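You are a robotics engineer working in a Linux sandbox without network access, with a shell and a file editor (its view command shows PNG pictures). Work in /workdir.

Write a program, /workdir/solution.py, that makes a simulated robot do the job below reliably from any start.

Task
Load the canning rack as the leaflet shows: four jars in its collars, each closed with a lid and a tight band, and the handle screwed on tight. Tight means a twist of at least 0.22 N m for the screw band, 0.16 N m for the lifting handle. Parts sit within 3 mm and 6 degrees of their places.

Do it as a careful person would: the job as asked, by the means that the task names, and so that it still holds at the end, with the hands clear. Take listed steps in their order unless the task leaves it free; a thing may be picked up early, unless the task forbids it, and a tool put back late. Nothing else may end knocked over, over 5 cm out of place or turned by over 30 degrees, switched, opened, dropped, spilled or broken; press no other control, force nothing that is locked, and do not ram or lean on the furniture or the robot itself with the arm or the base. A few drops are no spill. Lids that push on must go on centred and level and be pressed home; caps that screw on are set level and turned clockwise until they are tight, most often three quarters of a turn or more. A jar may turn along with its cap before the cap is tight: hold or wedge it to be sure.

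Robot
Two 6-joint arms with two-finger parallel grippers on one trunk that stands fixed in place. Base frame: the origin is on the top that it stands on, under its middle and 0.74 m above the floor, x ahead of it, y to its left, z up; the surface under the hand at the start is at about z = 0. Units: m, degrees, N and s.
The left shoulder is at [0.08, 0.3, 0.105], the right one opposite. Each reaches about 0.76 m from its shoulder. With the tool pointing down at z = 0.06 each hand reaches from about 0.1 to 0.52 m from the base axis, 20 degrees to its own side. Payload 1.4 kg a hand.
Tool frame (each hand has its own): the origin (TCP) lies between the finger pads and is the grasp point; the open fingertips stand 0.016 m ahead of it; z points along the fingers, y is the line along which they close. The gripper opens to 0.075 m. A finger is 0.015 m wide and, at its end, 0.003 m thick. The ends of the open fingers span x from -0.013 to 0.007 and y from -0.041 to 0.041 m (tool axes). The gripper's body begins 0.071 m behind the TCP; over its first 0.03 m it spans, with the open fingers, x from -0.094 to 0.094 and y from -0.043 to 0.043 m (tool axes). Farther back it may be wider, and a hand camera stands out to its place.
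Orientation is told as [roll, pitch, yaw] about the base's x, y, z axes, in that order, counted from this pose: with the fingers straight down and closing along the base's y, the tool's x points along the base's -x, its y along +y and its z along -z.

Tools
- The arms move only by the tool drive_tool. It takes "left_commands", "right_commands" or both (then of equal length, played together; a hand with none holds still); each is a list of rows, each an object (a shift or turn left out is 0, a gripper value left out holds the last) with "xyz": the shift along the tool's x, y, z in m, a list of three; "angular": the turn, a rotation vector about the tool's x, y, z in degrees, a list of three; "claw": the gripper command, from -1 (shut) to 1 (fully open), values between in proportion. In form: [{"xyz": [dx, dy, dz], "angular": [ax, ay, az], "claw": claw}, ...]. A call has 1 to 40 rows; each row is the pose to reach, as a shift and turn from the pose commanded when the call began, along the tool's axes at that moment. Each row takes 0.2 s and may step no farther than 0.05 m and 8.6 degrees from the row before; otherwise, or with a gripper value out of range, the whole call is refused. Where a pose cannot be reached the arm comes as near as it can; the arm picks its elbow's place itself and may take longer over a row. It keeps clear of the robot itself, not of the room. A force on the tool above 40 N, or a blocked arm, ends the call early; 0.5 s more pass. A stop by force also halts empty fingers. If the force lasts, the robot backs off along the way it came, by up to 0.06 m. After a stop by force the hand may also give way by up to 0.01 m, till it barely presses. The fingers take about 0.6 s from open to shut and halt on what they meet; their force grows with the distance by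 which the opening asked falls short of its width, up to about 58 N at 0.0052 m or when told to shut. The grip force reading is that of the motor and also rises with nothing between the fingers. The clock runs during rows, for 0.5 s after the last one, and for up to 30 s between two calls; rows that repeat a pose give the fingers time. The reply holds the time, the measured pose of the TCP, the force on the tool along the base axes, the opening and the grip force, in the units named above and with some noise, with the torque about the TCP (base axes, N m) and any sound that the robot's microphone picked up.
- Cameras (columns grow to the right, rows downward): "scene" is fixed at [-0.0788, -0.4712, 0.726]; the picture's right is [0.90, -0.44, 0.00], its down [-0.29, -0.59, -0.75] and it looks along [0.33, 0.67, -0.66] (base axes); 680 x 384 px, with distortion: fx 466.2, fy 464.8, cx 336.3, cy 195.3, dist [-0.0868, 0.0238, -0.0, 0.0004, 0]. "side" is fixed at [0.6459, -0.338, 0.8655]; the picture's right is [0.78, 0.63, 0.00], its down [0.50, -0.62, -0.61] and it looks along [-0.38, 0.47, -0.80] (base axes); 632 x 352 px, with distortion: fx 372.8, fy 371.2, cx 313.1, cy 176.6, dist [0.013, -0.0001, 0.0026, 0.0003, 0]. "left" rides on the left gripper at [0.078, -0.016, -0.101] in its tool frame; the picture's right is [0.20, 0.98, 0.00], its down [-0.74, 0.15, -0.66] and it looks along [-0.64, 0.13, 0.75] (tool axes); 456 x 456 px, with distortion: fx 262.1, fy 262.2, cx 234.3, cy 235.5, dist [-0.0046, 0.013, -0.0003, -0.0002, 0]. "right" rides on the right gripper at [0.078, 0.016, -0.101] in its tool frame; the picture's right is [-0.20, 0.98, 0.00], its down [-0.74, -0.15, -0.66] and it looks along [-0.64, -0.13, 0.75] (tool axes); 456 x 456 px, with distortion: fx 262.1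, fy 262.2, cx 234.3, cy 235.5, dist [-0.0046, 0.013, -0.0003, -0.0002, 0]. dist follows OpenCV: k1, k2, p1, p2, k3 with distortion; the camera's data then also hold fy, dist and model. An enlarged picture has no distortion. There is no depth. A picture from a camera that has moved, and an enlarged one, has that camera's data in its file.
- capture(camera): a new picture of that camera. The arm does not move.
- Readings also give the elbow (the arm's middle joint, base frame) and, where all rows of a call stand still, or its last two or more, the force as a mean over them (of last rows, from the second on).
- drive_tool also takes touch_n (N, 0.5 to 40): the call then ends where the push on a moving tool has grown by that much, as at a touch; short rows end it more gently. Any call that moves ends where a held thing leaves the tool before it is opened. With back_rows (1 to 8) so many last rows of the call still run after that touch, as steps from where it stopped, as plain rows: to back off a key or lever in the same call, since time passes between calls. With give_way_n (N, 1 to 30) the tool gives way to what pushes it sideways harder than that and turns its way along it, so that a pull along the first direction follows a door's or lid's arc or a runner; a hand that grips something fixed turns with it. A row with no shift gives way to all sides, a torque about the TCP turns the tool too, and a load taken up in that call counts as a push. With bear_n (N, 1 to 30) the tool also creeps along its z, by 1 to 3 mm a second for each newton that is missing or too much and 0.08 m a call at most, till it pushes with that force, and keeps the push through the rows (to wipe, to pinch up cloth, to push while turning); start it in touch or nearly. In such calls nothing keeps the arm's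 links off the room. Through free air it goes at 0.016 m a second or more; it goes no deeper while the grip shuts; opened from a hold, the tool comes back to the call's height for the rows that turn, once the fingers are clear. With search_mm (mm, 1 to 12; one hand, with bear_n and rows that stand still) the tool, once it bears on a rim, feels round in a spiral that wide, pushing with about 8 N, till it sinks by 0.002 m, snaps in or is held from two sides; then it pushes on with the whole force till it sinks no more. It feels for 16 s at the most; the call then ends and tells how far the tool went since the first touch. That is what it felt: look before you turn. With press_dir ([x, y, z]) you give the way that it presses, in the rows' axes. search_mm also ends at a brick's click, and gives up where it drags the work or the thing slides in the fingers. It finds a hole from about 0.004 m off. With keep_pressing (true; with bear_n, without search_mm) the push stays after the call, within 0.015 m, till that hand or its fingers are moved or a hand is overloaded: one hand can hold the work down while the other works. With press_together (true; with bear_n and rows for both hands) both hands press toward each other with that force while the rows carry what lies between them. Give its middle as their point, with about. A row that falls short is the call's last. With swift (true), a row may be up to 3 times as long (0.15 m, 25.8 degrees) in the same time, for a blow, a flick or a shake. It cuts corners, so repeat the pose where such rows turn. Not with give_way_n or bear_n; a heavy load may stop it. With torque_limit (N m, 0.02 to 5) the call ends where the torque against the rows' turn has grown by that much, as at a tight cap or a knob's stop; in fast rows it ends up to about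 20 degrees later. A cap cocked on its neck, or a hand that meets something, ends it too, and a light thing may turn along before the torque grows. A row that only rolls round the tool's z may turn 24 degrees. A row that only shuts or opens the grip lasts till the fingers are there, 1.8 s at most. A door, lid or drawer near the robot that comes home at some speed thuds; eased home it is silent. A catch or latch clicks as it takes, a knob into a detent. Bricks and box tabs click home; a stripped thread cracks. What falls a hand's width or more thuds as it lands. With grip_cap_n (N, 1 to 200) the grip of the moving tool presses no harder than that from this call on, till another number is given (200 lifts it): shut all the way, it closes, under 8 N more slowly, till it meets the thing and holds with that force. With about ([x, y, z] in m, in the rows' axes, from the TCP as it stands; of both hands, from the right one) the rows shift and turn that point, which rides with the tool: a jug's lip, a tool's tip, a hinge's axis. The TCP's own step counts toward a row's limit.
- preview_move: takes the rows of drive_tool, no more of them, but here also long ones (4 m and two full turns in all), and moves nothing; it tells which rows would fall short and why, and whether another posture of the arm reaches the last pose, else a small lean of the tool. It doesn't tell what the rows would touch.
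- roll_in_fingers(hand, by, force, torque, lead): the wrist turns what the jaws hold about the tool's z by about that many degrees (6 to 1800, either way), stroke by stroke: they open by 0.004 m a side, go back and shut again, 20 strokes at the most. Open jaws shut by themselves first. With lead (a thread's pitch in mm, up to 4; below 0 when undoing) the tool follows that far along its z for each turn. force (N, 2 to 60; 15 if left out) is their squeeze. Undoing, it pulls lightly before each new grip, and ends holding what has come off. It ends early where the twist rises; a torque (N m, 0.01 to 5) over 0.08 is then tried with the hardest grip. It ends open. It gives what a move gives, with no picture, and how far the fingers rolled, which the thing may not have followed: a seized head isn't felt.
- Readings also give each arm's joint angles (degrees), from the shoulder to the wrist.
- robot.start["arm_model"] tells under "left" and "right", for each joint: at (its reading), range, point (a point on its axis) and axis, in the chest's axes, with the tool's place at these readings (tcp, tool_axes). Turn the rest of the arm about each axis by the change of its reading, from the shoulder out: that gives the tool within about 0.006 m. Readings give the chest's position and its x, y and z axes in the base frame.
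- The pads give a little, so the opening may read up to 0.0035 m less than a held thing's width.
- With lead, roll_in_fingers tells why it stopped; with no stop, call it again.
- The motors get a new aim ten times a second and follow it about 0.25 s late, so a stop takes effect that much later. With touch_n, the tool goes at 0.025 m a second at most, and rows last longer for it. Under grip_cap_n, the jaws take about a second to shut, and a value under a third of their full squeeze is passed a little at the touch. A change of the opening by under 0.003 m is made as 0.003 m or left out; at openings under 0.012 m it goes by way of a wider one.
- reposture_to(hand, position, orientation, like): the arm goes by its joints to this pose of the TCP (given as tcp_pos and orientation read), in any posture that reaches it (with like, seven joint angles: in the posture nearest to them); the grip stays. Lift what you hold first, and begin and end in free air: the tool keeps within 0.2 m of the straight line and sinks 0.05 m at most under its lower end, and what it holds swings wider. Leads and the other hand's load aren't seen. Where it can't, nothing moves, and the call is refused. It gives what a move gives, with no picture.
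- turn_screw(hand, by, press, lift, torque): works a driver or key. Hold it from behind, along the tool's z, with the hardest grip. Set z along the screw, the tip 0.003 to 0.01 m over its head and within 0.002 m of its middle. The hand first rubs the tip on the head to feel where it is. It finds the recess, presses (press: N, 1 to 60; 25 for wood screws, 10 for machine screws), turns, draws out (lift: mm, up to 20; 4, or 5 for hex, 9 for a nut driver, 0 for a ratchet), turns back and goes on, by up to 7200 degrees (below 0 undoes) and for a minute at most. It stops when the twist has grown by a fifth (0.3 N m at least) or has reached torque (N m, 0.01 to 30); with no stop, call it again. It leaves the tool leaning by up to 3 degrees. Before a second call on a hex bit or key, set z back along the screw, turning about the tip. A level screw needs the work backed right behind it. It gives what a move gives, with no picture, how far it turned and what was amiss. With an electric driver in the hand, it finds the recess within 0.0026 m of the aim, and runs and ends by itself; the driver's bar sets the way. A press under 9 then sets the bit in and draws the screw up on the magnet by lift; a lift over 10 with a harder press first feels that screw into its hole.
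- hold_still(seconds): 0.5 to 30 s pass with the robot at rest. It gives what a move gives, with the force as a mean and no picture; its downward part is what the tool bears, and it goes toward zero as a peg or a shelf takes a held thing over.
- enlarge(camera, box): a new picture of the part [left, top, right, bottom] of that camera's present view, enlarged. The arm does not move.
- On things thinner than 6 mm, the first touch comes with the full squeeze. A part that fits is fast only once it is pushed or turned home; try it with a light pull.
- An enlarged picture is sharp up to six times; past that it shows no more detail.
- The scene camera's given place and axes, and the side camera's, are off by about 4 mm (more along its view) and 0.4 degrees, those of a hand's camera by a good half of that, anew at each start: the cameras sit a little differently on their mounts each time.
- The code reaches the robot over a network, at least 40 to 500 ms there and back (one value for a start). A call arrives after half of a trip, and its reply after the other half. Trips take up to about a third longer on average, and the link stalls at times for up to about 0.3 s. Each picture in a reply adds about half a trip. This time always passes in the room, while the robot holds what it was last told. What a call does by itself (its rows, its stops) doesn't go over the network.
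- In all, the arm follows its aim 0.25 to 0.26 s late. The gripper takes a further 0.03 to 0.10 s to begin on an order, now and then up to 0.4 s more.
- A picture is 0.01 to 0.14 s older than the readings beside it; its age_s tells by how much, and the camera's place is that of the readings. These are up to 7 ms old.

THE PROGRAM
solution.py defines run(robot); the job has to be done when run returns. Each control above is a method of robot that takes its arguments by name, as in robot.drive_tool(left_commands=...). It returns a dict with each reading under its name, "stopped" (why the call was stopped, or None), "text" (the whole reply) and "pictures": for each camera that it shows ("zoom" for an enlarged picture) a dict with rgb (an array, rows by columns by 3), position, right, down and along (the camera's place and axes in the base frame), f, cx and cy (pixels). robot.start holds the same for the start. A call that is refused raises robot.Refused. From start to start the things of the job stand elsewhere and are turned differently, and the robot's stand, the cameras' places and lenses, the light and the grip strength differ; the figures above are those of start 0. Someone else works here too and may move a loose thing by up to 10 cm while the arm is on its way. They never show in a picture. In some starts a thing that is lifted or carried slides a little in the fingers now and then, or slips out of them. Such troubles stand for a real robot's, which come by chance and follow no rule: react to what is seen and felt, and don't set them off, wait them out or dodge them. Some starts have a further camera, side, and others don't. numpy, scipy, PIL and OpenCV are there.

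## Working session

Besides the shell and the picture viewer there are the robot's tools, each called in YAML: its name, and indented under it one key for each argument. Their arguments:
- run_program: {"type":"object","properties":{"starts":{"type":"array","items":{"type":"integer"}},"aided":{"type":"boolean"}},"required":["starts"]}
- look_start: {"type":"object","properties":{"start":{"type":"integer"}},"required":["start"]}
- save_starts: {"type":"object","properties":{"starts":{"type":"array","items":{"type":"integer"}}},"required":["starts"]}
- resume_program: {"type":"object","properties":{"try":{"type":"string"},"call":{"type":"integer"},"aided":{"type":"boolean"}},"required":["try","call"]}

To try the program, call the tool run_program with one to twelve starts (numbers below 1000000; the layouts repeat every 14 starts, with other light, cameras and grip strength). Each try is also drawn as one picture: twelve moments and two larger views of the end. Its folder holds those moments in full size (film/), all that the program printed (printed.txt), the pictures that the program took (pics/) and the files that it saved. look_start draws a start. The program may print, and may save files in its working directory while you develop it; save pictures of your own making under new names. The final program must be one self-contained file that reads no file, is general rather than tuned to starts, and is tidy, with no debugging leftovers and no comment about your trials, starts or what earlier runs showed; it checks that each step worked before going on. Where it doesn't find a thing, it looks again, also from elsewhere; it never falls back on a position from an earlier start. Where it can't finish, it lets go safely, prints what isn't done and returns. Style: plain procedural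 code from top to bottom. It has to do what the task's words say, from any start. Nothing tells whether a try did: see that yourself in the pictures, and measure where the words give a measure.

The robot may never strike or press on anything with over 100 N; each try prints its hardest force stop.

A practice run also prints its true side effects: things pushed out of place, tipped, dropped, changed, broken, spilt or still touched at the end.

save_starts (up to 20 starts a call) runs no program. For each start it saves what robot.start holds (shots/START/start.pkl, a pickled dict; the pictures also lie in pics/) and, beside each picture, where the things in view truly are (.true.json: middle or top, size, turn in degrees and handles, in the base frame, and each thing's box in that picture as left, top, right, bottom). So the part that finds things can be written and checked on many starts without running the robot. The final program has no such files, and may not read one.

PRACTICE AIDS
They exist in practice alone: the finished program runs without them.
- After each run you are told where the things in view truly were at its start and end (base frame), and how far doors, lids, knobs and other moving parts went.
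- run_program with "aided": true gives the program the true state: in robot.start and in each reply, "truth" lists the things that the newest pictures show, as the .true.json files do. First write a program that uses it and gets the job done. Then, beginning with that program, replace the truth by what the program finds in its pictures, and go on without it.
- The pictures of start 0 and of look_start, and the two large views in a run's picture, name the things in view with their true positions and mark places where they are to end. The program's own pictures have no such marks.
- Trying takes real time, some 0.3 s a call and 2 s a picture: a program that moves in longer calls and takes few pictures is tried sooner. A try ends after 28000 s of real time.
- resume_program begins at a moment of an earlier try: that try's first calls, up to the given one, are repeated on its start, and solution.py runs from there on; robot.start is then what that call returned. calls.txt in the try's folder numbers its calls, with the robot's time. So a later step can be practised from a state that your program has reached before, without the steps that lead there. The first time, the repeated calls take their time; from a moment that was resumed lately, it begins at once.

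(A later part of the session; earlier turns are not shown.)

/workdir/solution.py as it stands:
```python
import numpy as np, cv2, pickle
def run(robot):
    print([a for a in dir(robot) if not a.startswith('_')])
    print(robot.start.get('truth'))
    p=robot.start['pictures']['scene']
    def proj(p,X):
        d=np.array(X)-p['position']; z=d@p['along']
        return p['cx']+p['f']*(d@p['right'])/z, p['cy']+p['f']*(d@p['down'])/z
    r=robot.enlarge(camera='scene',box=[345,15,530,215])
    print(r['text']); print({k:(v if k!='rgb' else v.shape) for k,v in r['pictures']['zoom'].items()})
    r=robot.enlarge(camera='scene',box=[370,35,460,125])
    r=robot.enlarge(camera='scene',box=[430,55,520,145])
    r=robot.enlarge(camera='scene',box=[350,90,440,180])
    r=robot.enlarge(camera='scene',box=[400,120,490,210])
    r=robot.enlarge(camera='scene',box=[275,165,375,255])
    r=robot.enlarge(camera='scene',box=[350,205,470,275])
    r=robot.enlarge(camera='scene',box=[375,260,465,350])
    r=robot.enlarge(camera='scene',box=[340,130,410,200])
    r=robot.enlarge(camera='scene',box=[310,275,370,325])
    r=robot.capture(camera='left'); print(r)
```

run_program:
  starts: [3]
  aided: true

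```text
start 3: the program ran to its end; ended at 3 s after 11 calls; force stops 0; side effects: none; picture: runs/002_start3/film.png
truly, at the start (base frame, m): canning rack middle [0.252, 0.244, 0.012], turned -99.0 degrees; currant jelly jar middle [0.379, 0.49, 0.032], turned 96.0 degrees; sealing lid middle [0.298, 0.616, 0.026], turned -100.0 degrees; currant jelly jar middle [0.433, 0.371, 0.032], turned 42.0 degrees; sealing lid middle [0.284, 0.534, 0.026], turned -100.0 degrees; currant jelly jar middle [0.251, 0.07, 0.032], turned -21.0 degrees; sealing lid middle [0.289, -0.037, 0.026], turned -102.0 degrees; currant jelly jar middle [0.416, -0.001, 0.032], turned 117.0 degrees; sealing lid middle [0.272, -0.119, 0.026], turned -102.0 degrees; lifting handle middle [0.471, 0.271, 0.012], turned 113.0 degrees; screw band middle [0.47, 0.543, 0.007], turned -98.0 degrees; screw band middle [0.266, 0.442, 0.007], turned -2.0 degrees; screw band middle [0.145, 0.022, 0.007], turned -173.0 degrees; screw band middle [0.35, -0.217, 0.007], turned -132.0 degrees; lid stand middle [0.291, 0.575, 0.012], turned -100.0 degrees; enamel canning pot middle [0.585, -0.25, 0.083], turned -90.0 degrees
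truly, at the end (base frame, m): canning rack middle [0.252, 0.244, 0.012], turned -99.0 degrees; currant jelly jar middle [0.379, 0.49, 0.032], turned 96.0 degrees; sealing lid middle [0.298, 0.616, 0.026], turned -100.0 degrees; currant jelly jar middle [0.433, 0.371, 0.032], turned 42.0 degrees; sealing lid middle [0.284, 0.534, 0.026], turned -100.0 degrees; currant jelly jar middle [0.251, 0.07, 0.032], turned -21.0 degrees; sealing lid middle [0.289, -0.037, 0.026], turned -102.0 degrees; currant jelly jar middle [0.416, -0.001, 0.032], turned 117.0 degrees; sealing lid middle [0.272, -0.119, 0.026], turned -102.0 degrees; lifting handle middle [0.471, 0.271, 0.012], turned 113.0 degrees; screw band middle [0.47, 0.543, 0.007], turned -98.0 degrees; screw band middle [0.266, 0.442, 0.007], turned -2.0 degrees; screw band middle [0.145, 0.022, 0.007], turned -173.0 degrees; screw band middle [0.35, -0.217, 0.007], turned -132.0 degrees; lid stand middle [0.291, 0.575, 0.012], turned -100.0 degrees; enamel canning pot middle [0.585, -0.25, 0.083], turned -90.0 degrees
, -0.119, 0.026], 'size': [0.047, 0.047, 0.004], 'yaw': -102.0, 'tilt': 0, 'foot_top_z': [0.024, 0.028]}, {'name': 'lifting handle', 'centre': [0.471, 0.271, 0.012], 'size': [0.03, 0.03, 0.11], 'yaw': 113.0, 'tilt': 86, 'foot_top_z': [-0.009, 0.034]}, {'name': 'screw band', 'centre': [0.47, 0.543, 0.007], 'size': [0.054, 0.054, 0.014], 'yaw': -98.0, 'tilt': 0, 'foot_top_z': [0.0, 0.014]}, {'name': 'screw band', 'centre': [0.266, 0.442, 0.007], 'size': [0.054, 0.054, 0.014], 'yaw': -2.0, 'tilt': 0, 'foot_top_z': [0.0, 0.014]}, {'name': 'screw band', 'centre': [0.145, 0.022, 0.007], 'size': [0.054, 0.054, 0.014], 'yaw': -173.0, 'tilt': 0, 'foot_top_z': [0.0, 0.014]}, {'name': 'screw band', 'centre': [0.35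, -0.217, 0.007], 'size': [0.054, 0.054, 0.014], 'yaw': -132.0, 'tilt': 0, 'foot_top_z': [0.0, 0.014]}, {'name': 'lid stand', 'centre': [0.291, 0.575, 0.012], 'size': [0.144, 0.056, 0.024], 'yaw': -100.0, 'tilt': 0, 'foot_top_z': [0.0, 0.024]}, {'name': 'enamel canning pot', 'centre': [0.585, -0.25, 0.083], 'size': [0.248, 0.242, 0.165], 'yaw': -90.0, 'tilt': 0, 'foot_top_z': [0.0, 0.165]}], 'pictures': {'left': {'position': array([0.0809, 0.5223, 0.2383]), 'right': array([-0.2065,  0.9784,  0.0084]), 'down': array([0.7411, 0.1508, 0.6543]), 'along': array([ 0.6389,  0.1414, -0.7562]), 'f': 262.1, 'cx': 234.3, 'cy': 235.5, 'fy': 262.2, 'dist': array([-0.0046,  0.013 , -0.0003, -0.0002,  0.    ]), 'model': 'radial', 'age_s': 0.033, 'rgb': array([[[199, 169, 121],
        [201, 169, 121],
        [203, 170, 122],
        ...,
        [192, 153,  98],
        [193, 155, 101],
        [194, 155, 101]],

       [[202, 169, 122],
        [202, 169, 122],
        [203, 169, 122],
        ...,
        [192, 153,  98],
        [192, 153,  98],
        [191, 152,  98]],

       [[203, 170, 123],
        [203, 170, 123],
        [203, 171, 123],
        ...,
        [193, 154,  99],
        [192, 153,  97],
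        [190, 153,  97]],

       ...,

       [[142, 138, 136],
        [169, 167, 163],
        [193, 191, 187],
        ...,
        [194, 194, 193],
        [195, 194, 194],
        [194, 192, 192]],

       [[139, 137, 134],
        [115, 113, 110],
        [170, 168, 164],
        ...,
        [195, 193, 194],
        [194, 193, 194],
        [192, 190, 191]],

       [[183, 182, 178],
        [150, 149, 145],
        [145, 143, 140],
        ...,
        [192, 192, 192],
        [193, 191, 193],
        [195, 192, 193]]], shape=(456, 456, 3), dtype=uint8)}}}
```

```bash
cd /workdir; ls runs/*/ runs/*/pics; head -c 2500 runs/002_start3/printed.txt; cat runs/002_start3/calls.txt
```

```text
runs/002_start3/:
calls.txt
film
film.png
pics
printed.txt
solution.py

runs/002_start3/pics:
000_left.json
000_left.png
000_right.json
000_right.png
000_scene.json
000_scene.png
000_side.json
000_side.png
001_zoom.json
001_zoom.png
002_zoom.json
002_zoom.png
003_zoom.json
003_zoom.png
004_zoom.json
004_zoom.png
005_zoom.json
005_zoom.png
006_zoom.json
006_zoom.png
007_zoom.json
007_zoom.png
008_zoom.json
008_zoom.png
009_zoom.json
009_zoom.png
010_zoom.json
010_zoom.png
011_left.json
011_left.png
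['Refused', 'start']
[{'name': 'canning rack', 'centre': [0.252, 0.244, 0.012], 'size': [0.17, 0.17, 0.024], 'yaw': -99.0, 'tilt': 0, 'foot_top_z': [0.0, 0.024]}, {'name': 'currant jelly jar', 'centre': [0.379, 0.49, 0.032], 'size': [0.056, 0.056, 0.064], 'yaw': 96.0, 'tilt': 0, 'foot_top_z': [0.0, 0.064]}, {'name': 'sealing lid', 'centre': [0.298, 0.616, 0.026], 'size': [0.047, 0.047, 0.004], 'yaw': -100.0, 'tilt': 0, 'foot_top_z': [0.024, 0.028]}, {'name': 'currant jelly jar', 'centre': [0.433, 0.371, 0.032], 'size': [0.056, 0.056, 0.064], 'yaw': 42.0, 'tilt': 0, 'foot_top_z': [0.0, 0.064]}, {'name': 'sealing lid', 'centre': [0.284, 0.534, 0.026], 'size': [0.047, 0.047, 0.004], 'yaw': -100.0, 'tilt': 0, 'foot_top_z': [0.024, 0.028]}, {'name': 'currant jelly jar', 'centre': [0.251, 0.07, 0.032], 'size': [0.056, 0.056, 0.064], 'yaw': -21.0, 'tilt': 0, 'foot_top_z': [0.0, 0.064]}, {'name': 'sealing lid', 'centre': [0.289, -0.037, 0.026], 'size': [0.047, 0.047, 0.004], 'yaw': -102.0, 'tilt': 0, 'foot_top_z': [0.024, 0.028]}, {'name': 'currant jelly jar', 'centre': [0.416, -0.001, 0.032], 'size': [0.056, 0.056, 0.064], 'yaw': 117.0, 'tilt': 0, 'foot_top_z': [0.0, 0.064]}, {'name': 'sealing lid', 'centre': [0.272, -0.119, 0.026], 'size': [0.047, 0.047, 0.004], 'yaw': -102.0, 'tilt': 0, 'foot_top_z': [0.024, 0.028]}, {'name': 'lifting handle', 'centre': [0.471, 0.271, 0.012], 'size': [0.03, 0.03, 0.11], 'yaw': 113.0, 'tilt': 86, 'foot_top_z': [-0.009, 0.034]}, {'name': 'screw band', 'centre': [0.47, 0.543, 0.007], 'size': [0.054, 0.054, 0.014], 'yaw': -98.0, 'tilt': 0, 'foot_top_z': [0.0, 0.014]}, {'name': 'screw band', 'centre': [0.266, 0.442, 0.007], 'size': [0.054, 0.054, 0.014], 'yaw': -2.0, 'tilt': 0, 'foot_top_z': [0.0, 0.014]}, {'name': 'screw band', 'centre': [0.145,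 0.022, 0.007], 'size': [0.054, 0.054, 0.014], 'yaw': -173.0, 'tilt': 0, 'foot_top_z': [0.0, 0.014]}, {'name': 'screw band', 'centre': [0.35, -0.217, 0.007], 'size': [0.054, 0.054, 0.014], 'yaw': -132.0, 'tilt': 0, 'foot_top_z': [0.0, 0.014]}, {'name': 'lid stand', 'centre': [0.291, 0.575, 0.012], 'size': [0.144, 0.056, 0.024], 'yaw': -100.0, 'tilt': 0, 'foot_top_z': [0.0, 0.024]}, {'name': 'enamel canning pot', 'centre': [0.585, -0.25, 0.083], 'size': [0.248, 0.242, 0.165], 'yaw': -90.0, 'tilt': 0, 'foot_top_z': [0.0, 0.165]}]
1.87 times; it has an f, cx and cy of its own
{'position': array([-0.1174, -0.3616,  0.858 ]), 'right': array([ 0.8304, -0.5571,  0.    ]), 'down': array([-0.4142, -01 0.1 s enlarge
2 0.3 s enlarge
3 0.5 s enlarge
4 0.7 s enlarge
5 0.9 s enlarge
6 1.1 s enlarge
7 1.6 s enlarge
8 1.8 s enlarge
9 2.0 s enlarge
10 2.2 s enlarge
11 2.4 s capture
```

View /workdir/runs/002_start3/film.png

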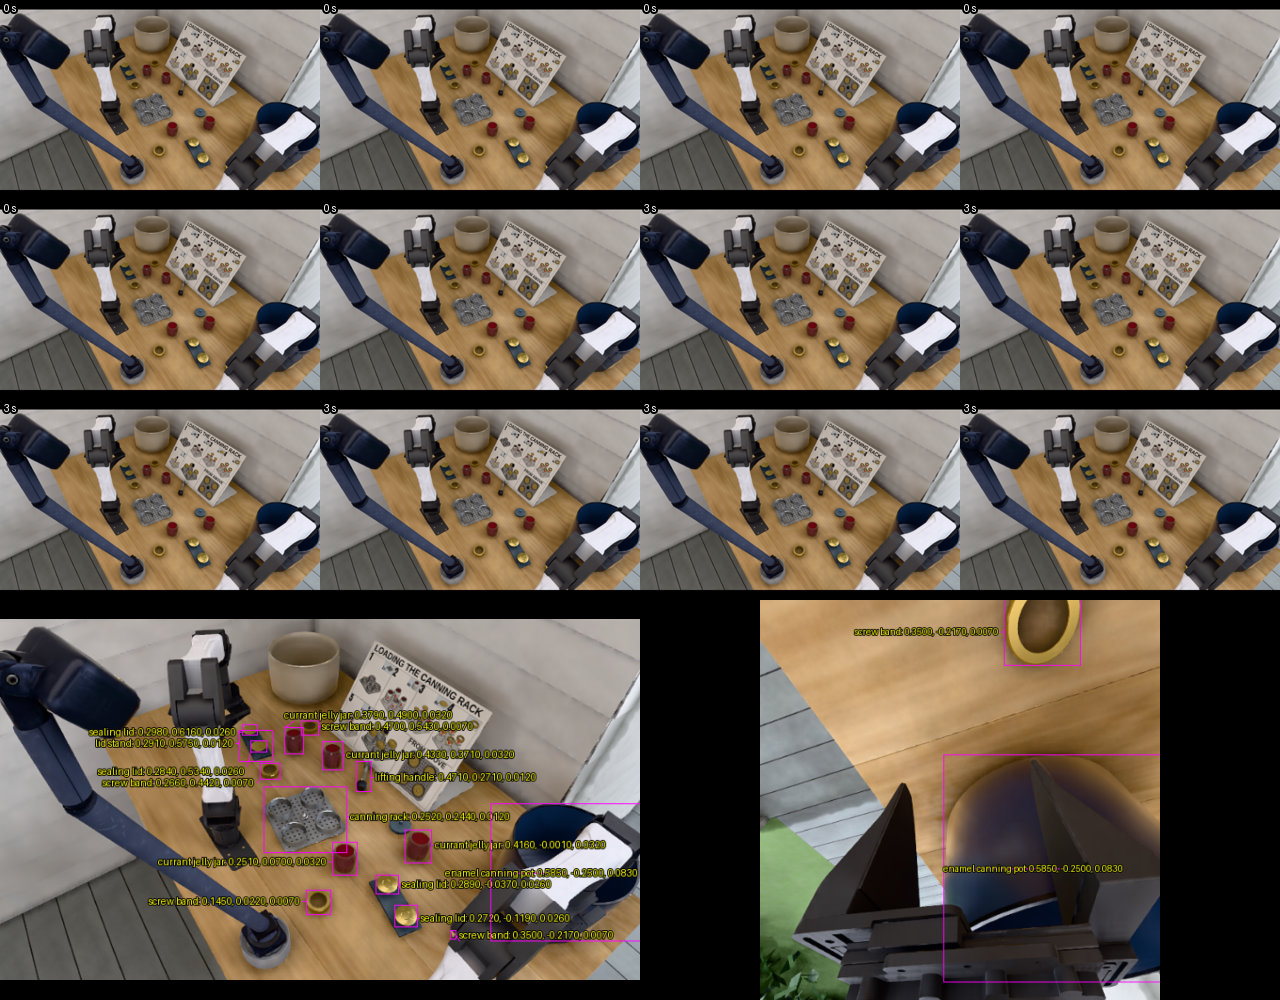

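```bash
cd /workdir; python3 -c "
import cv2, numpy as np
for i in range(1,11): print(cv2.imread(f'runs/002_start3/pics/{i:03d}_zoom.png').shape)
"; cat runs/002_start3/pics/002_zoom.json
cat > mont.py <<'EOF'
import cv2, numpy as np, sys
def mont(files,out,cols=3,w=None):
    ims=[cv2.imread(f) if isinstance(f,str) else f for f in files]
    if w: ims=[cv2.resize(i,(w,int(i.shape[0]*w/i.shape[1])),interpolation=cv2.INTER_AREA if w<i.shape[1] else cv2.INTER_CUBIC) for i in ims]
    H=max(i.shape[0] for i in ims); W=max(i.shape[1] for i in ims)
    rows=(len(ims)+cols-1)//cols
    M=np.zeros((rows*H,cols*W,3),np.uint8)
    for k,i in enumerate(ims):
        r,c=divmod(k,cols); M[r*H:r*H+i.shape[0],c*W:c*W+i.shape[1]]=i
        if isinstance(files[k],str): cv2.putText(M,files[k].split('/')[-1][:-4],(c*W+3,r*H+14),0,0.5,(0,255,255),1)
    cv2.imwrite(out,M)
if __name__=='__main__':
    mont(sys.argv[4:],sys.argv[1],int(sys.argv[2]),int(sys.argv[3]) or None)
EOF
python3 mont.py tmp/a.png 3 0 runs/002_start3/pics/00{1,2,3,4,5}_zoom.png; python3 mont.py tmp/b.png 3 0 runs/002_start3/pics/0{06,07,08,09,10}_zoom.png
```

```text
(385, 680, 3)
(385, 680, 3)
(385, 680, 3)
(385, 680, 3)
(385, 680, 3)
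(385, 680, 3)
(385, 680, 3)
(385, 680, 3)
(385, 680, 3)
(385, 680, 3)
{"position": [-0.1174, -0.3616, 0.858], "right": [0.8304, -0.5571, 0.0], "down": [-0.4142, -0.6174, -0.6687], "along": [0.3726, 0.5553, -0.7435], "f": 1910.8, "cx": 9.3, "cy": 678.1, "age_s": 0.021}
```

View /workdir/tmp/a.png

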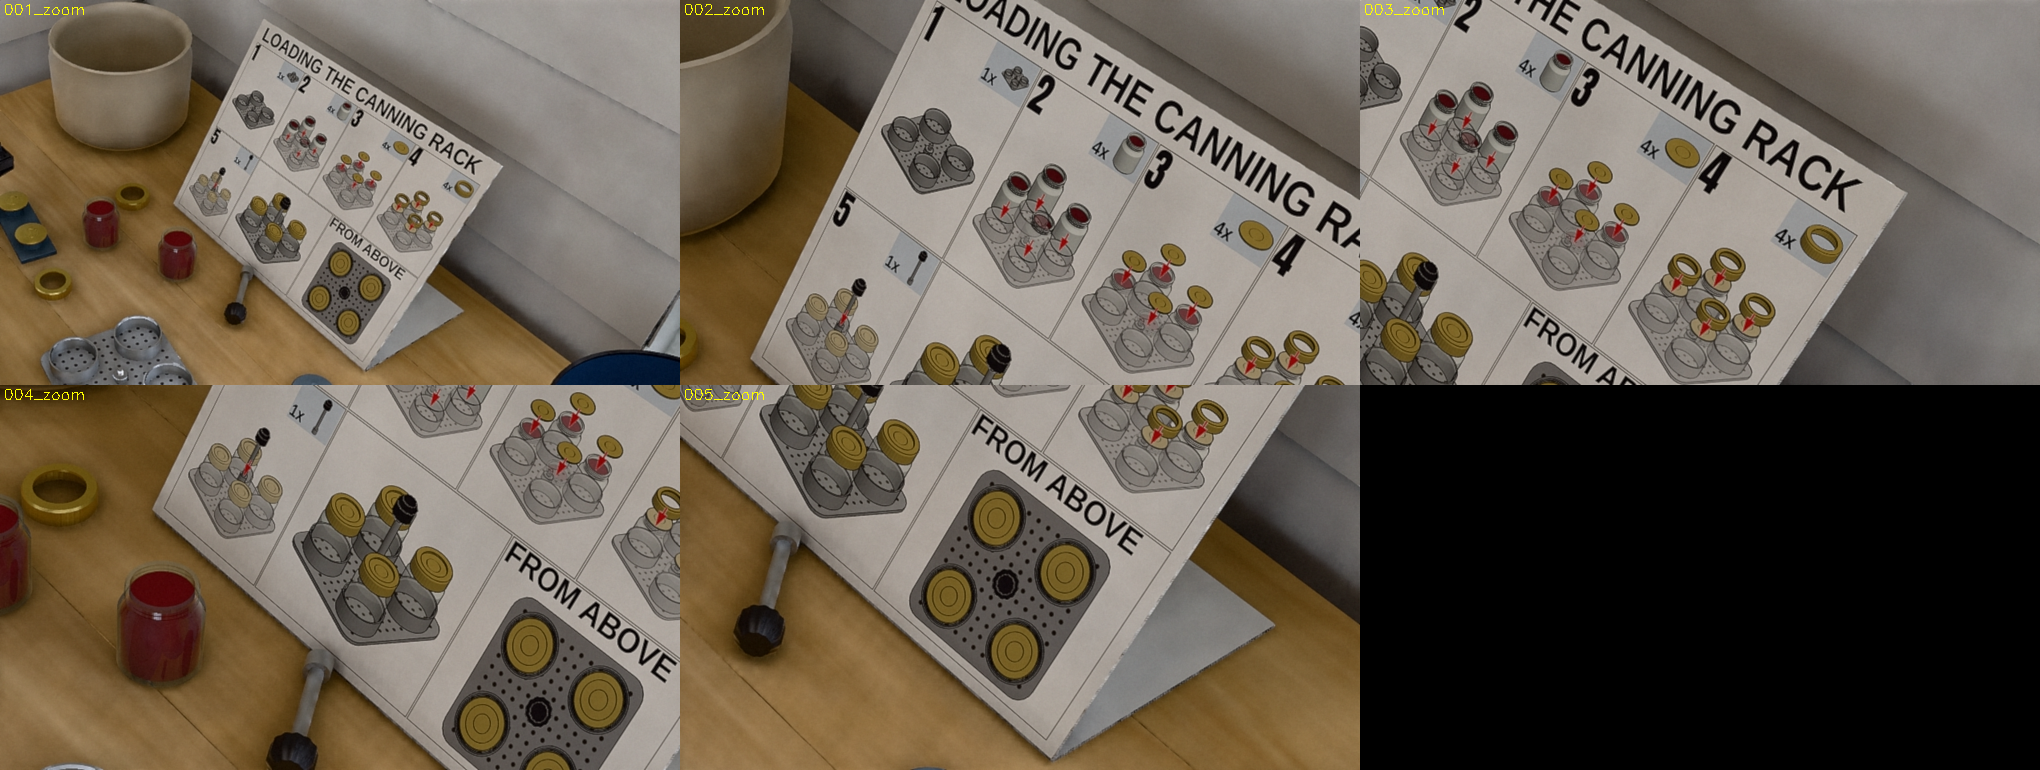

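View /workdir/tmp/b.png

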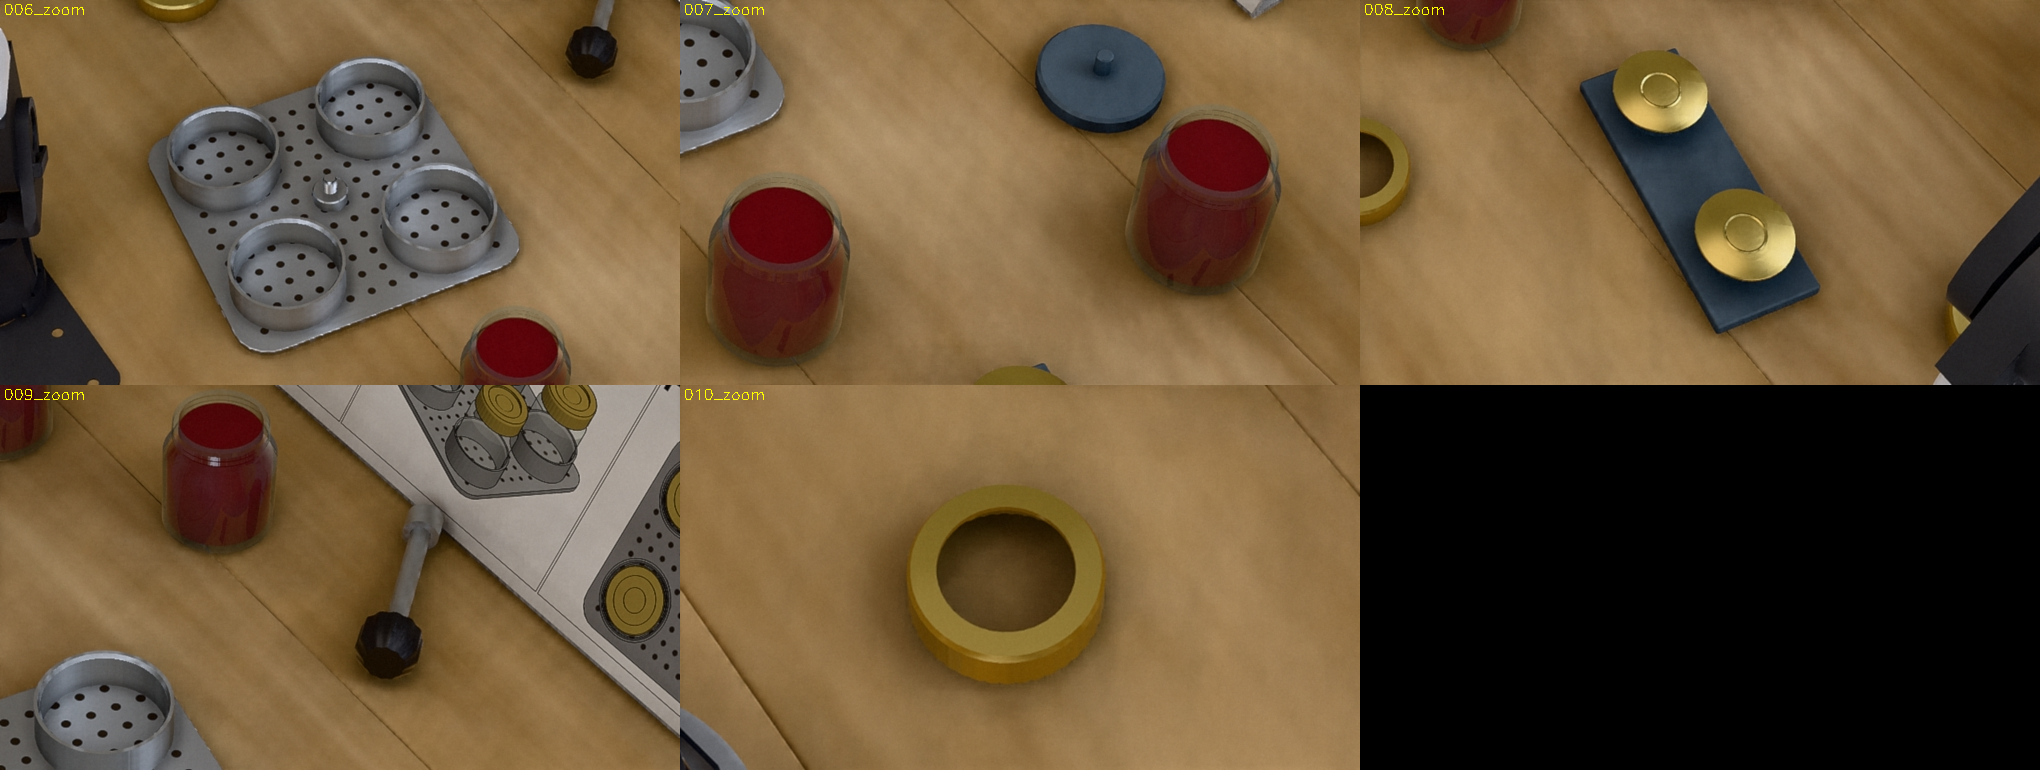

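```bash
cd /workdir
cat > lib0.py <<'EOF'
import numpy as np, cv2, pickle, time, os
from scipy.spatial.transform import Rotation as Rot
DOWN=np.diag([-1.,1,-1])
def rot_of(rpy): return Rot.from_euler('xyz',rpy,degrees=True).as_matrix()@DOWN
def rpy_of(R): return Rot.from_matrix(R@DOWN.T).as_euler('xyz',degrees=True)
LOG=[]
class Arm:
    def __init__(s,robot,hand):
        s.robot=robot; s.hand=hand; s.last=robot.start
        s.p=np.array(robot.start[hand+'_tcp_pos']); s.R=rot_of(robot.start[hand+'_orientation'])
    def go(s,p,R,step=0.04,ang=7,claw=None,hold=0,**kw):
        p=np.array(p,float); d=s.R.T@(p-s.p); w=Rot.from_matrix(s.R.T@R).as_rotvec(degrees=True)
        n=int(max(1,np.ceil(np.linalg.norm(d)/step),np.ceil(np.linalg.norm(w)/ang)))
        rows=[dict(xyz=list(map(float,d*min(k,n)/n)),angular=list(map(float,w*min(k,n)/n))) for k in range(1,n+1+hold)]
        if claw is not None:
            for r in rows: r['claw']=claw
        t=time.time()
        r=s.robot.drive_tool(**{s.hand+'_commands':rows},**kw)
        s.p=p; s.R=R; s.last=r
        h=s.hand
        print(h,'go',np.round(p,4),np.round(rpy_of(R),1),'err',np.round((np.array(r[h+'_tcp_pos'])-p)*1000,1),np.round(Rot.from_matrix(rot_of(r[h+'_orientation'])@R.T).as_rotvec(degrees=True),1),'F',r[h+'_contact_force'],r['stopped'],list(r.get('pictures',{})),'t',r['time_s'],round(time.time()-t,1))
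        return r
EOF
cat > exp.py <<'EOF'
def run(robot):
    print(os.getcwd(), os.listdir('.'), os.path.exists('/workdir/lib0.py'))
    L=Arm(robot,'left')
    r=L.go([0.30,0.2,0.12],rot_of([0,0,0])); print(r['text']); print(r.keys())
    out=[]
    for p,o in [([0.30,0.2,0.12],[0,0,0]),([0.30,0.2,0.08],[0,0,0]),([0.30,0.2,0.05],[0,0,0]),([0.30,0.2,0.08],[0,0,0]),([0.30,0.2,0.08],[0,0,45]),([0.30,0.2,0.08],[0,0,0]),([0.30,0.2,0.08],[0,0,-45]),([0.30,0.2,0.08],[0,0,-90]),([0.30,0.2,0.08],[0,0,0]),([0.28,0.2,0.08],[0,-30,0]),([0.36,0.2,0.15],[0,30,0])]:
        r=L.go(p,rot_of(o))
        t=time.time(); c=robot.capture(camera='left'); print('cap',time.time()-t, c.keys())
        out.append((p,o,r,c))
    t=time.time(); z=robot.enlarge(camera='left',box=[150,100,300,250]); print(time.time()-t,z['text'],z['pictures']['zoom']['rgb'].shape)
    r=robot.preview_move(left_commands=[dict(xyz=[-0.3,0,0])]); print(r['text'], r.keys())
    pickle.dump(out,open('out.pkl','wb'))
EOF
cat lib0.py exp.py > solution.py
```

```text
(no output)
```

run_program:
  starts: [0]
  aided: true

```text
start 0: the program ran to its end; ended at 29 s after 25 calls; force stops 0; side effects: none; picture: runs/003_start0/film.png
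truly, at the start (base frame, m): canning rack middle [0.3, 0.2, 0.012], turned -90.0 degrees; currant jelly jar middle [0.072, 0.461, 0.032], turned -176.0 degrees; sealing lid middle [0.221, 0.529, 0.026], turned -92.0 degrees; currant jelly jar middle [0.366, 0.544, 0.032], turned 24.0 degrees; sealing lid middle [0.218, 0.445, 0.026], turned -92.0 degrees; currant jelly jar middle [0.303, 0.015, 0.032], turned -83.0 degrees; sealing lid middle [0.28, -0.097, 0.026], turned -90.0 degrees; currant jelly jar middle [0.383, -0.093, 0.032], turned -93.0 degrees; sealing lid middle [0.28, -0.181, 0.026], turned -90.0 degrees; lifting handle middle [0.474, 0.146, 0.012], turned 7.0 degrees; screw band middle [0.435, 0.324, 0.007], turned 177.0 degrees; screw band middle [0.171, 0.342, 0.007], turned 177.0 degrees; screw band middle [0.103, 0.089, 0.007], turned 105.0 degrees; screw band middle [0.538, -0.026, 0.007], turned 17.0 degrees; enamel canning pot middle [0.585, -0.3, 0.083], turned -90.0 degrees; canning leaflet middle [0.62, 0.317, 0.133], turned -84.0 degrees
truly, at the end (base frame, m): canning rack middle [0.3, 0.2, 0.012], turned -90.0 degrees; currant jelly jar middle [0.072, 0.461, 0.032], turned -176.0 degrees; sealing lid middle [0.221, 0.529, 0.026], turned -92.0 degrees; currant jelly jar middle [0.366, 0.544, 0.032], turned 24.0 degrees; sealing lid middle [0.218, 0.445, 0.026], turned -92.0 degrees; currant jelly jar middle [0.303, 0.015, 0.032], turned -83.0 degrees; sealing lid middle [0.28, -0.097, 0.026], turned -90.0 degrees; currant jelly jar middle [0.383, -0.093, 0.032], turned -93.0 degrees; sealing lid middle [0.28, -0.181, 0.026], turned -90.0 degrees; lifting handle middle [0.474, 0.146, 0.012], turned 7.0 degrees; screw band middle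 [0.435, 0.324, 0.007], turned 177.0 degrees; screw band middle [0.171, 0.342, 0.007], turned 177.0 degrees; screw band middle [0.103, 0.089, 0.007], turned 105.0 degrees; screw band middle [0.538, -0.026, 0.007], turned 17.0 degrees; enamel canning pot middle [0.585, -0.3, 0.083], turned -90.0 degrees; handle stand middle [0.439, 0.057, 0.011], turned -96.0 degrees
left go [0.3  0.2  0.12] [0. 0. 0.] err [-0.3  1.3  2.7] [-0.3  0.1  0. ] F [1.3, -1.4, 1.7] None [] t 2.6 2.1
cap 3.089524984359741 dict_keys(['stopped', 'text', 'taken', 'truth', 'pictures'])
left go [0.3  0.2  0.08] [0. 0. 0.] err [-1.6  0.5  4.3] [-0.4 -0.2 -0. ] F [0.4, 0.0, 1.3] None [] t 4.1 3.3
cap 2.507417678833008 dict_keys(['stopped', 'text', 'taken', 'truth', 'pictures'])
left go [0.3  0.2  0.05] [0. 0. 0.] err [-1.8  0.5  2.7] [-0.4 -0.2  0.1] F [0.9, -1.2, 1.3] None [] t 5.6 3.3
cap 3.3999645709991455 dict_keys(['stopped', 'text', 'taken', 'truth', 'pictures'])
left go [0.3  0.2  0.08] [0. 0. 0.] err [-3.2  0.1  1.2] [-0.3 -0.1  0.1] F [-1.3, 0.9, -2.1] None [] t 7.3 3.4
cap 2.3531076908111572 dict_keys(['stopped', 'text', 'taken', 'truth', 'pictures'])
left go [0.3  0.2  0.08] [ 0.  0. 45.] err [-0.8  0.6 -0.2] [ 0.   0.1 -0.3] F [1.4, -1.1, 0.6] None [] t 10.1 3.2
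cap 2.136791706085205 dict_keys(['stopped', 'text', 'taken', 'truth', 'pictures'])
left go [0.3  0.2  0.08] [0. 0. 0.] err [0.6 0.3 0.4] [-0.1 -0.1  0.2] F [-1.2, 0.8, 0.0] None [] t 12.9 3.6
cap 2.2253284454345703 dict_keys(['stopped', 'text', 'taken', 'truth', 'pictures'])
left go [0.3  0.2  0.08] [  0.   0. -45.] err [ 0.4  0.1 -0.4] [0.  0.  0.3] F [2.2, -0.9, 0.1] None [] t 15.6 3.5
cap 1.958742380142212 dict_keys(['stopped', 'text', 'taken', 'truth', 'pictures'])
left go [0.3  0.2  0.08] [  0.   0. -90.] err [-0.1  0.1 -0.1] [-0.   0.1  0.2] F [3.2, -0.5, 1.1] None [] t 18.5 3.6
cap 2.8085196018218994 dict_keys(['stopped', 'text', 'taken', 'truth', 'pictures'])
left go [0.3  0.2  0.08] [0. 0. 0.] err [ 0.2 -0.4 -0.2] [ 0.   0.1 -0.3] F [1.5, -0.1, 0.7] None [] t 22.4 5.5
cap 1.7923641204833984 dict_keys(['stopped', 'text', 'taken', 'truth', 'pictures'])
left go [0.28 0.2  0.08] [  0. -30.   0.] err [-1.2 -0.4  0.5] [ 0.   0.5 -0.3] F [2.6, -0.6, 0.5] None [] t 24.7 3.6
cap 2.9746346473693848 dict_keys(['stopped', 'text', 'taken', 'truth', 'pictures'])
left go [0.36 0.2  0.15] [ 0. 30.  0.] err [-26.4  -0.2 -24.2] [  0.1 -19.5   0.3] F [-5.0, 1.5, -2.6] None [] t 27.5 3.7
cap 1.698002576828003 dict_keys(['stopped', 'text', 'taken', 'truth', 'pictures'])
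1.964883804321289 3.04 times; it has an f, cx and cy of its own (456, 456, 3)
left hand would fall short: row 1 (row 1: joint 4 at its end (1 is at the shoulder); short by 0.29 m and 0.0 degrees; no clear posture reaches the last pose from here) dict_keys(['stopped', 'text', 'left hand would fall short', 'truth', 'pictures'])
```

```bash
cd /workdir; d=$(ls -d runs/* | tail -1); ls $d $d/pics; cat $d/printed.txt
```

```text
runs/003_start0:
calls.txt
film
film.png
out.pkl
pics
printed.txt
solution.py

runs/003_start0/pics:
000_left.json
000_left.png
000_right.json
000_right.png
000_scene.json
000_scene.png
000_side.json
000_side.png
003_left.json
003_left.png
005_left.json
005_left.png
008_left.json
008_left.png
010_left.json
010_left.png
012_left.json
012_left.png
015_left.json
015_left.png
017_left.json
017_left.png
020_left.json
020_left.png
022_left.json
022_left.png
025_left.json
025_left.png
027_left.json
027_left.png
028_zoom.json
028_zoom.png
/workdir/runs/003_start0 ['.link', 'solution.py', 'printed.txt', 'pics'] True
left go [0.3  0.2  0.12] [0. 0. 0.] err [-0.1  1.3  2.7] [-0.3  0.   0. ] F [3.4, 0.0, 1.5] None [] t 1.5 2.8
time_s: 1.5
left_tcp_pos: [0.2999, 0.2013, 0.1227]
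left_orientation: [-0.3, 0.0, 0.0]
left_contact_force: [3.4, 0.0, 1.5]
left_moment: [-0.03, 0.04, -0.02]
left_gripper_width: 0.0751
left_grasp_force: 0.0
left_joint angles: [19.0, 6.1, 0.0, 98.7, 75.1, 89.7, 19.1]
left_elbow: [0.1051, 0.284, 0.368]
right_tcp_pos: [0.3986, -0.2971, 0.131]
right_orientation: [0.4, -0.2, -0.2]
right_contact_force: [-0.2, -0.5, 0.4]
right_moment: [0.0, 0.06, 0.0]
right_gripper_width: 0.0751
right_grasp_force: 0.1
right_joint angles: [0.2, 24.8, 0.0, 72.8, 82.1, 89.6, 0.4]
right_elbow: [0.191, -0.2989, 0.3449]
left joints allow a turn about the tool's z of: [140.0, -100.0]
chest position: [0.0002, -0.0001, 0.1049]
chest axes: [[1.0, 0.0, 0.0], [0.0, 1.0, 0.0], [0.0, 0.0, 1.0]]
dict_keys(['stopped', 'text', 'time_s', 'left_tcp_pos', 'left_orientation', 'left_contact_force', 'left_moment', 'left_gripper_width', 'left_grasp_force', 'left_joint angles', 'left_elbow', 'right_tcp_pos', 'right_orientation', 'right_contact_force', 'right_moment', 'right_gripper_width', 'right_grasp_force', 'right_joint angles', 'right_elbow', "left joints allow a turn about the tool's z of", 'chest position', 'chest axes', 'truth', 'pictures'])
left go [0.3  0.2  0.12] [0. 0. 0.] err [-0.3  1.3  2.7] [-0.3  0.1  0. ] F [1.3, -1.4, 1.7] None [] t 2.6 2.1
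cap 3.089524984359741 dict_keys(['stopped', 'text', 'taken', 'truth', 'pictures'])
left go [0.3  0.2  0.08] [0. 0. 0.] err [-1.6  0.5  4.3] [-0.4 -0.2 -0. ] F [0.4, 0.0, 1.3] None [] t 4.1 3.3
cap 2.507417678833008 dict_keys(['stopped', 'text', 'taken', 'truth', 'pictures'])
left go [0.3  0.2  0.05] [0. 0. 0.] err [-1.8  0.5  2.7] [-0.4 -0.2  0.1] F [0.9, -1.2, 1.3] None [] t 5.6 3.3
cap 3.3999645709991455 dict_keys(['stopped', 'text', 'taken', 'truth', 'pictures'])
left go [0.3  0.2  0.08] [0. 0. 0.] err [-3.2  0.1  1.2] [-0.3 -0.1  0.1] F [-1.3, 0.9, -2.1] None [] t 7.3 3.4
cap 2.3531076908111572 dict_keys(['stopped', 'text', 'taken', 'truth', 'pictures'])
left go [0.3  0.2  0.08] [ 0.  0. 45.] err [-0.8  0.6 -0.2] [ 0.   0.1 -0.3] F [1.4, -1.1, 0.6] None [] t 10.1 3.2
cap 2.136791706085205 dict_keys(['stopped', 'text', 'taken', 'truth', 'pictures'])
left go [0.3  0.2  0.08] [0. 0. 0.] err [0.6 0.3 0.4] [-0.1 -0.1  0.2] F [-1.2, 0.8, 0.0] None [] t 12.9 3.6
cap 2.2253284454345703 dict_keys(['stopped', 'text', 'taken', 'truth', 'pictures'])
left go [0.3  0.2  0.08] [  0.   0. -45.] err [ 0.4  0.1 -0.4] [0.  0.  0.3] F [2.2, -0.9, 0.1] None [] t 15.6 3.5
cap 1.958742380142212 dict_keys(['stopped', 'text', 'taken', 'truth', 'pictures'])
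left go [0.3  0.2  0.08] [  0.   0. -90.] err [-0.1  0.1 -0.1] [-0.   0.1  0.2] F [3.2, -0.5, 1.1] None [] t 18.5 3.6
cap 2.8085196018218994 dict_keys(['stopped', 'text', 'taken', 'truth', 'pictures'])
left go [0.3  0.2  0.08] [0. 0. 0.] err [ 0.2 -0.4 -0.2] [ 0.   0.1 -0.3] F [1.5, -0.1, 0.7] None [] t 22.4 5.5
cap 1.7923641204833984 dict_keys(['stopped', 'text', 'taken', 'truth', 'pictures'])
left go [0.28 0.2  0.08] [  0. -30.   0.] err [-1.2 -0.4  0.5] [ 0.   0.5 -0.3] F [2.6, -0.6, 0.5] None [] t 24.7 3.6
cap 2.9746346473693848 dict_keys(['stopped', 'text', 'taken', 'truth', 'pictures'])
left go [0.36 0.2  0.15] [ 0. 30.  0.] err [-26.4  -0.2 -24.2] [  0.1 -19.5   0.3] F [-5.0, 1.5, -2.6] None [] t 27.5 3.7
cap 1.698002576828003 dict_keys(['stopped', 'text', 'taken', 'truth', 'pictures'])
1.964883804321289 3.04 times; it has an f, cx and cy of its own (456, 456, 3)
left hand would fall short: row 1 (row 1: joint 4 at its end (1 is at the shoulder); short by 0.29 m and 0.0 degrees; no clear posture reaches the last pose from here) dict_keys(['stopped', 'text', 'left hand would fall short', 'truth', 'pictures'])
```

```bash
cd /workdir; python3 mont.py tmp/a.png 4 0 runs/003_start0/pics/0{03,05,08,10,12,15,17,20,22,25,27}_left.png runs/003_start0/pics/028_zoom.png; cat runs/003_start0/pics/028_zoom.json
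```

```text
{"position": [0.2754, 0.183, 0.2389], "right": [-0.206, 0.9779, 0.037], "down": [0.845, 0.1588, 0.5108], "along": [0.4936, 0.1365, -0.8589], "f": 796.8, "cx": 256.2, "cy": 411.7, "age_s": 0.017}
```

View /workdir/tmp/a.png

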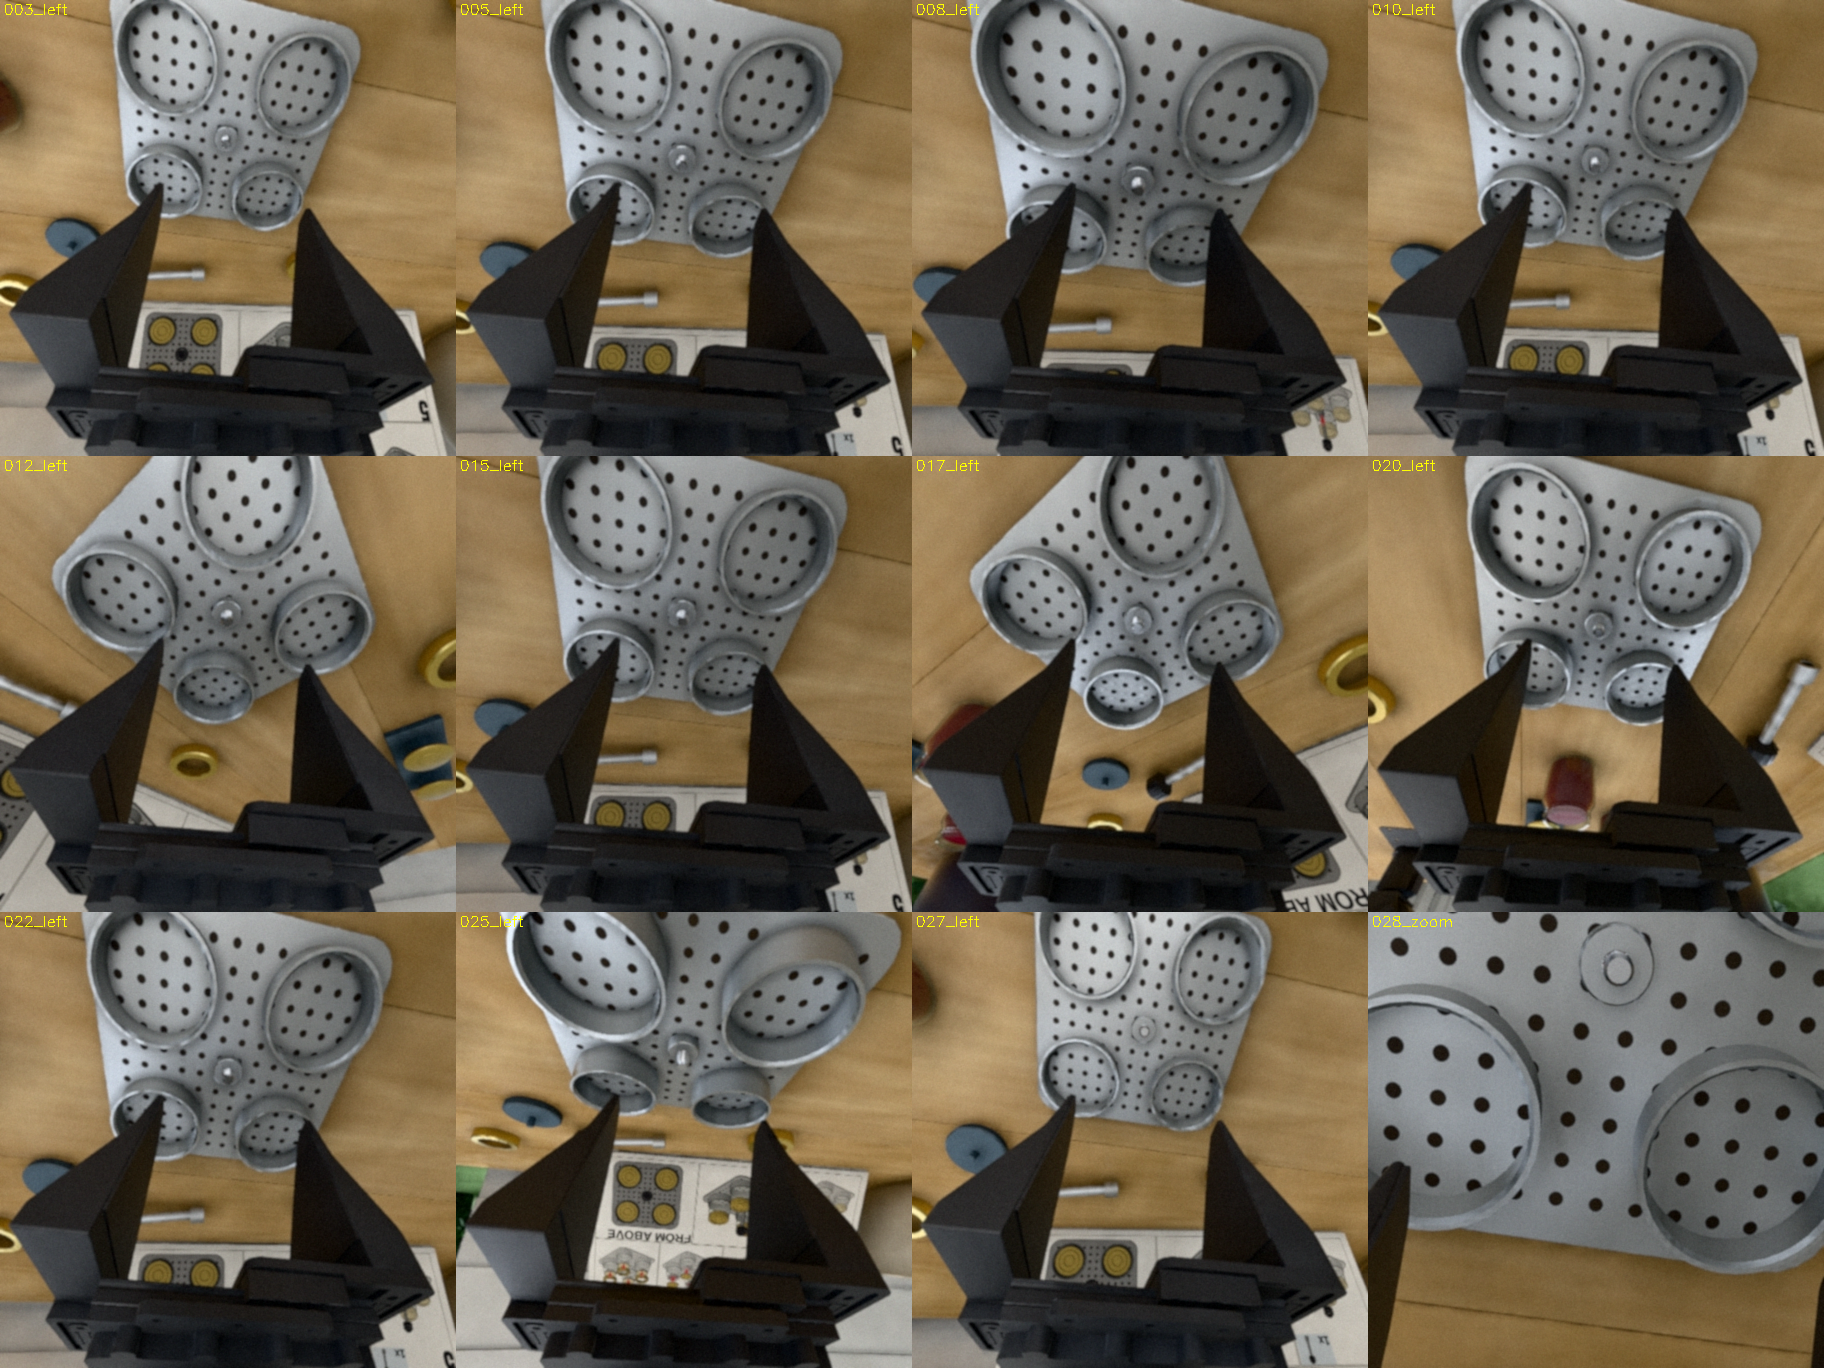

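```bash
cd /workdir; cat > geo.py <<'EOF'
import numpy as np, cv2, json, pickle
from scipy.spatial.transform import Rotation as Rot
def load(path):
    p=json.load(open(path[:-4]+'.json')); p={k:(np.array(v) if isinstance(v,list) else v) for k,v in p.items()}
    p['rgb']=cv2.imread(path)[:,:,::-1].copy(); return p
def Kof(p): return np.array([[p['f'],0,p['cx']],[0,p.get('fy',p['f']),p['cy']],[0,0,1.]])
def Dof(p): return np.array(p.get('dist',np.zeros(5)),float)
def Rof(p):
    R=np.stack([p['right'],p['down'],p['along']],1); U,_,V=np.linalg.svd(R); return U@V
def proj(p,X,R=None,t=None):
    R=Rof(p) if R is None else R; t=p['position'] if t is None else t
    X=np.asarray(X,float); Q=(X-t)@R; z=np.maximum(Q[...,2],1e-6); x=Q[...,0]/z; y=Q[...,1]/z
    k1,k2,p1,p2,k3=Dof(p); r2=x*x+y*y; g=1+k1*r2+k2*r2*r2+k3*r2**3
    xd=x*g+2*p1*x*y+p2*(r2+2*x*x); yd=y*g+p1*(r2+2*y*y)+2*p2*x*y
    return np.stack([p['cx']+p['f']*xd,p['cy']+p.get('fy',p['f'])*yd],-1)
def rays(p,uv):
    n=cv2.undistortPoints(np.asarray(uv,float).reshape(-1,1,2),Kof(p),Dof(p)).reshape(-1,2)
    return np.c_[n,np.ones(len(n))]
def toplane(p,uv,z,R=None,t=None):
    R=Rof(p) if R is None else R; t=p['position'] if t is None else t
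    d=rays(p,uv)@R.T; return t+d*((z-t[2])/d[:,2])[:,None]
def rect(p,c,half,res,z,R=None,t=None):
    n=int(2*half/res); a=(np.arange(n)-(n-1)/2)*res
    X=np.stack(np.broadcast_arrays(c[0]+a[None,:],c[1]-a[:,None],z),-1)
    uv=proj(p,X,R,t).astype(np.float32)
    return cv2.remap(p['rgb'],uv[...,0],uv[...,1],cv2.INTER_CUBIC)
EOF
cat > t1.py <<'EOF'
from geo import *
import mont
ims=[]
for f in ['runs/002_start3/pics/006_zoom.png']:
    p=load(f); im=rect(p,(0.252,0.244),0.11,0.00025,0.004); ims.append(im[:,:,::-1])
for f in ['runs/003_start0/pics/027_left.png']:
    p=load(f); im=rect(p,(0.3,0.2),0.11,0.00025,0.004); ims.append(im[:,:,::-1])
mont.mont(ims,'tmp/a.png',2)
EOF
python3 t1.py
```

```text
(no output)
```

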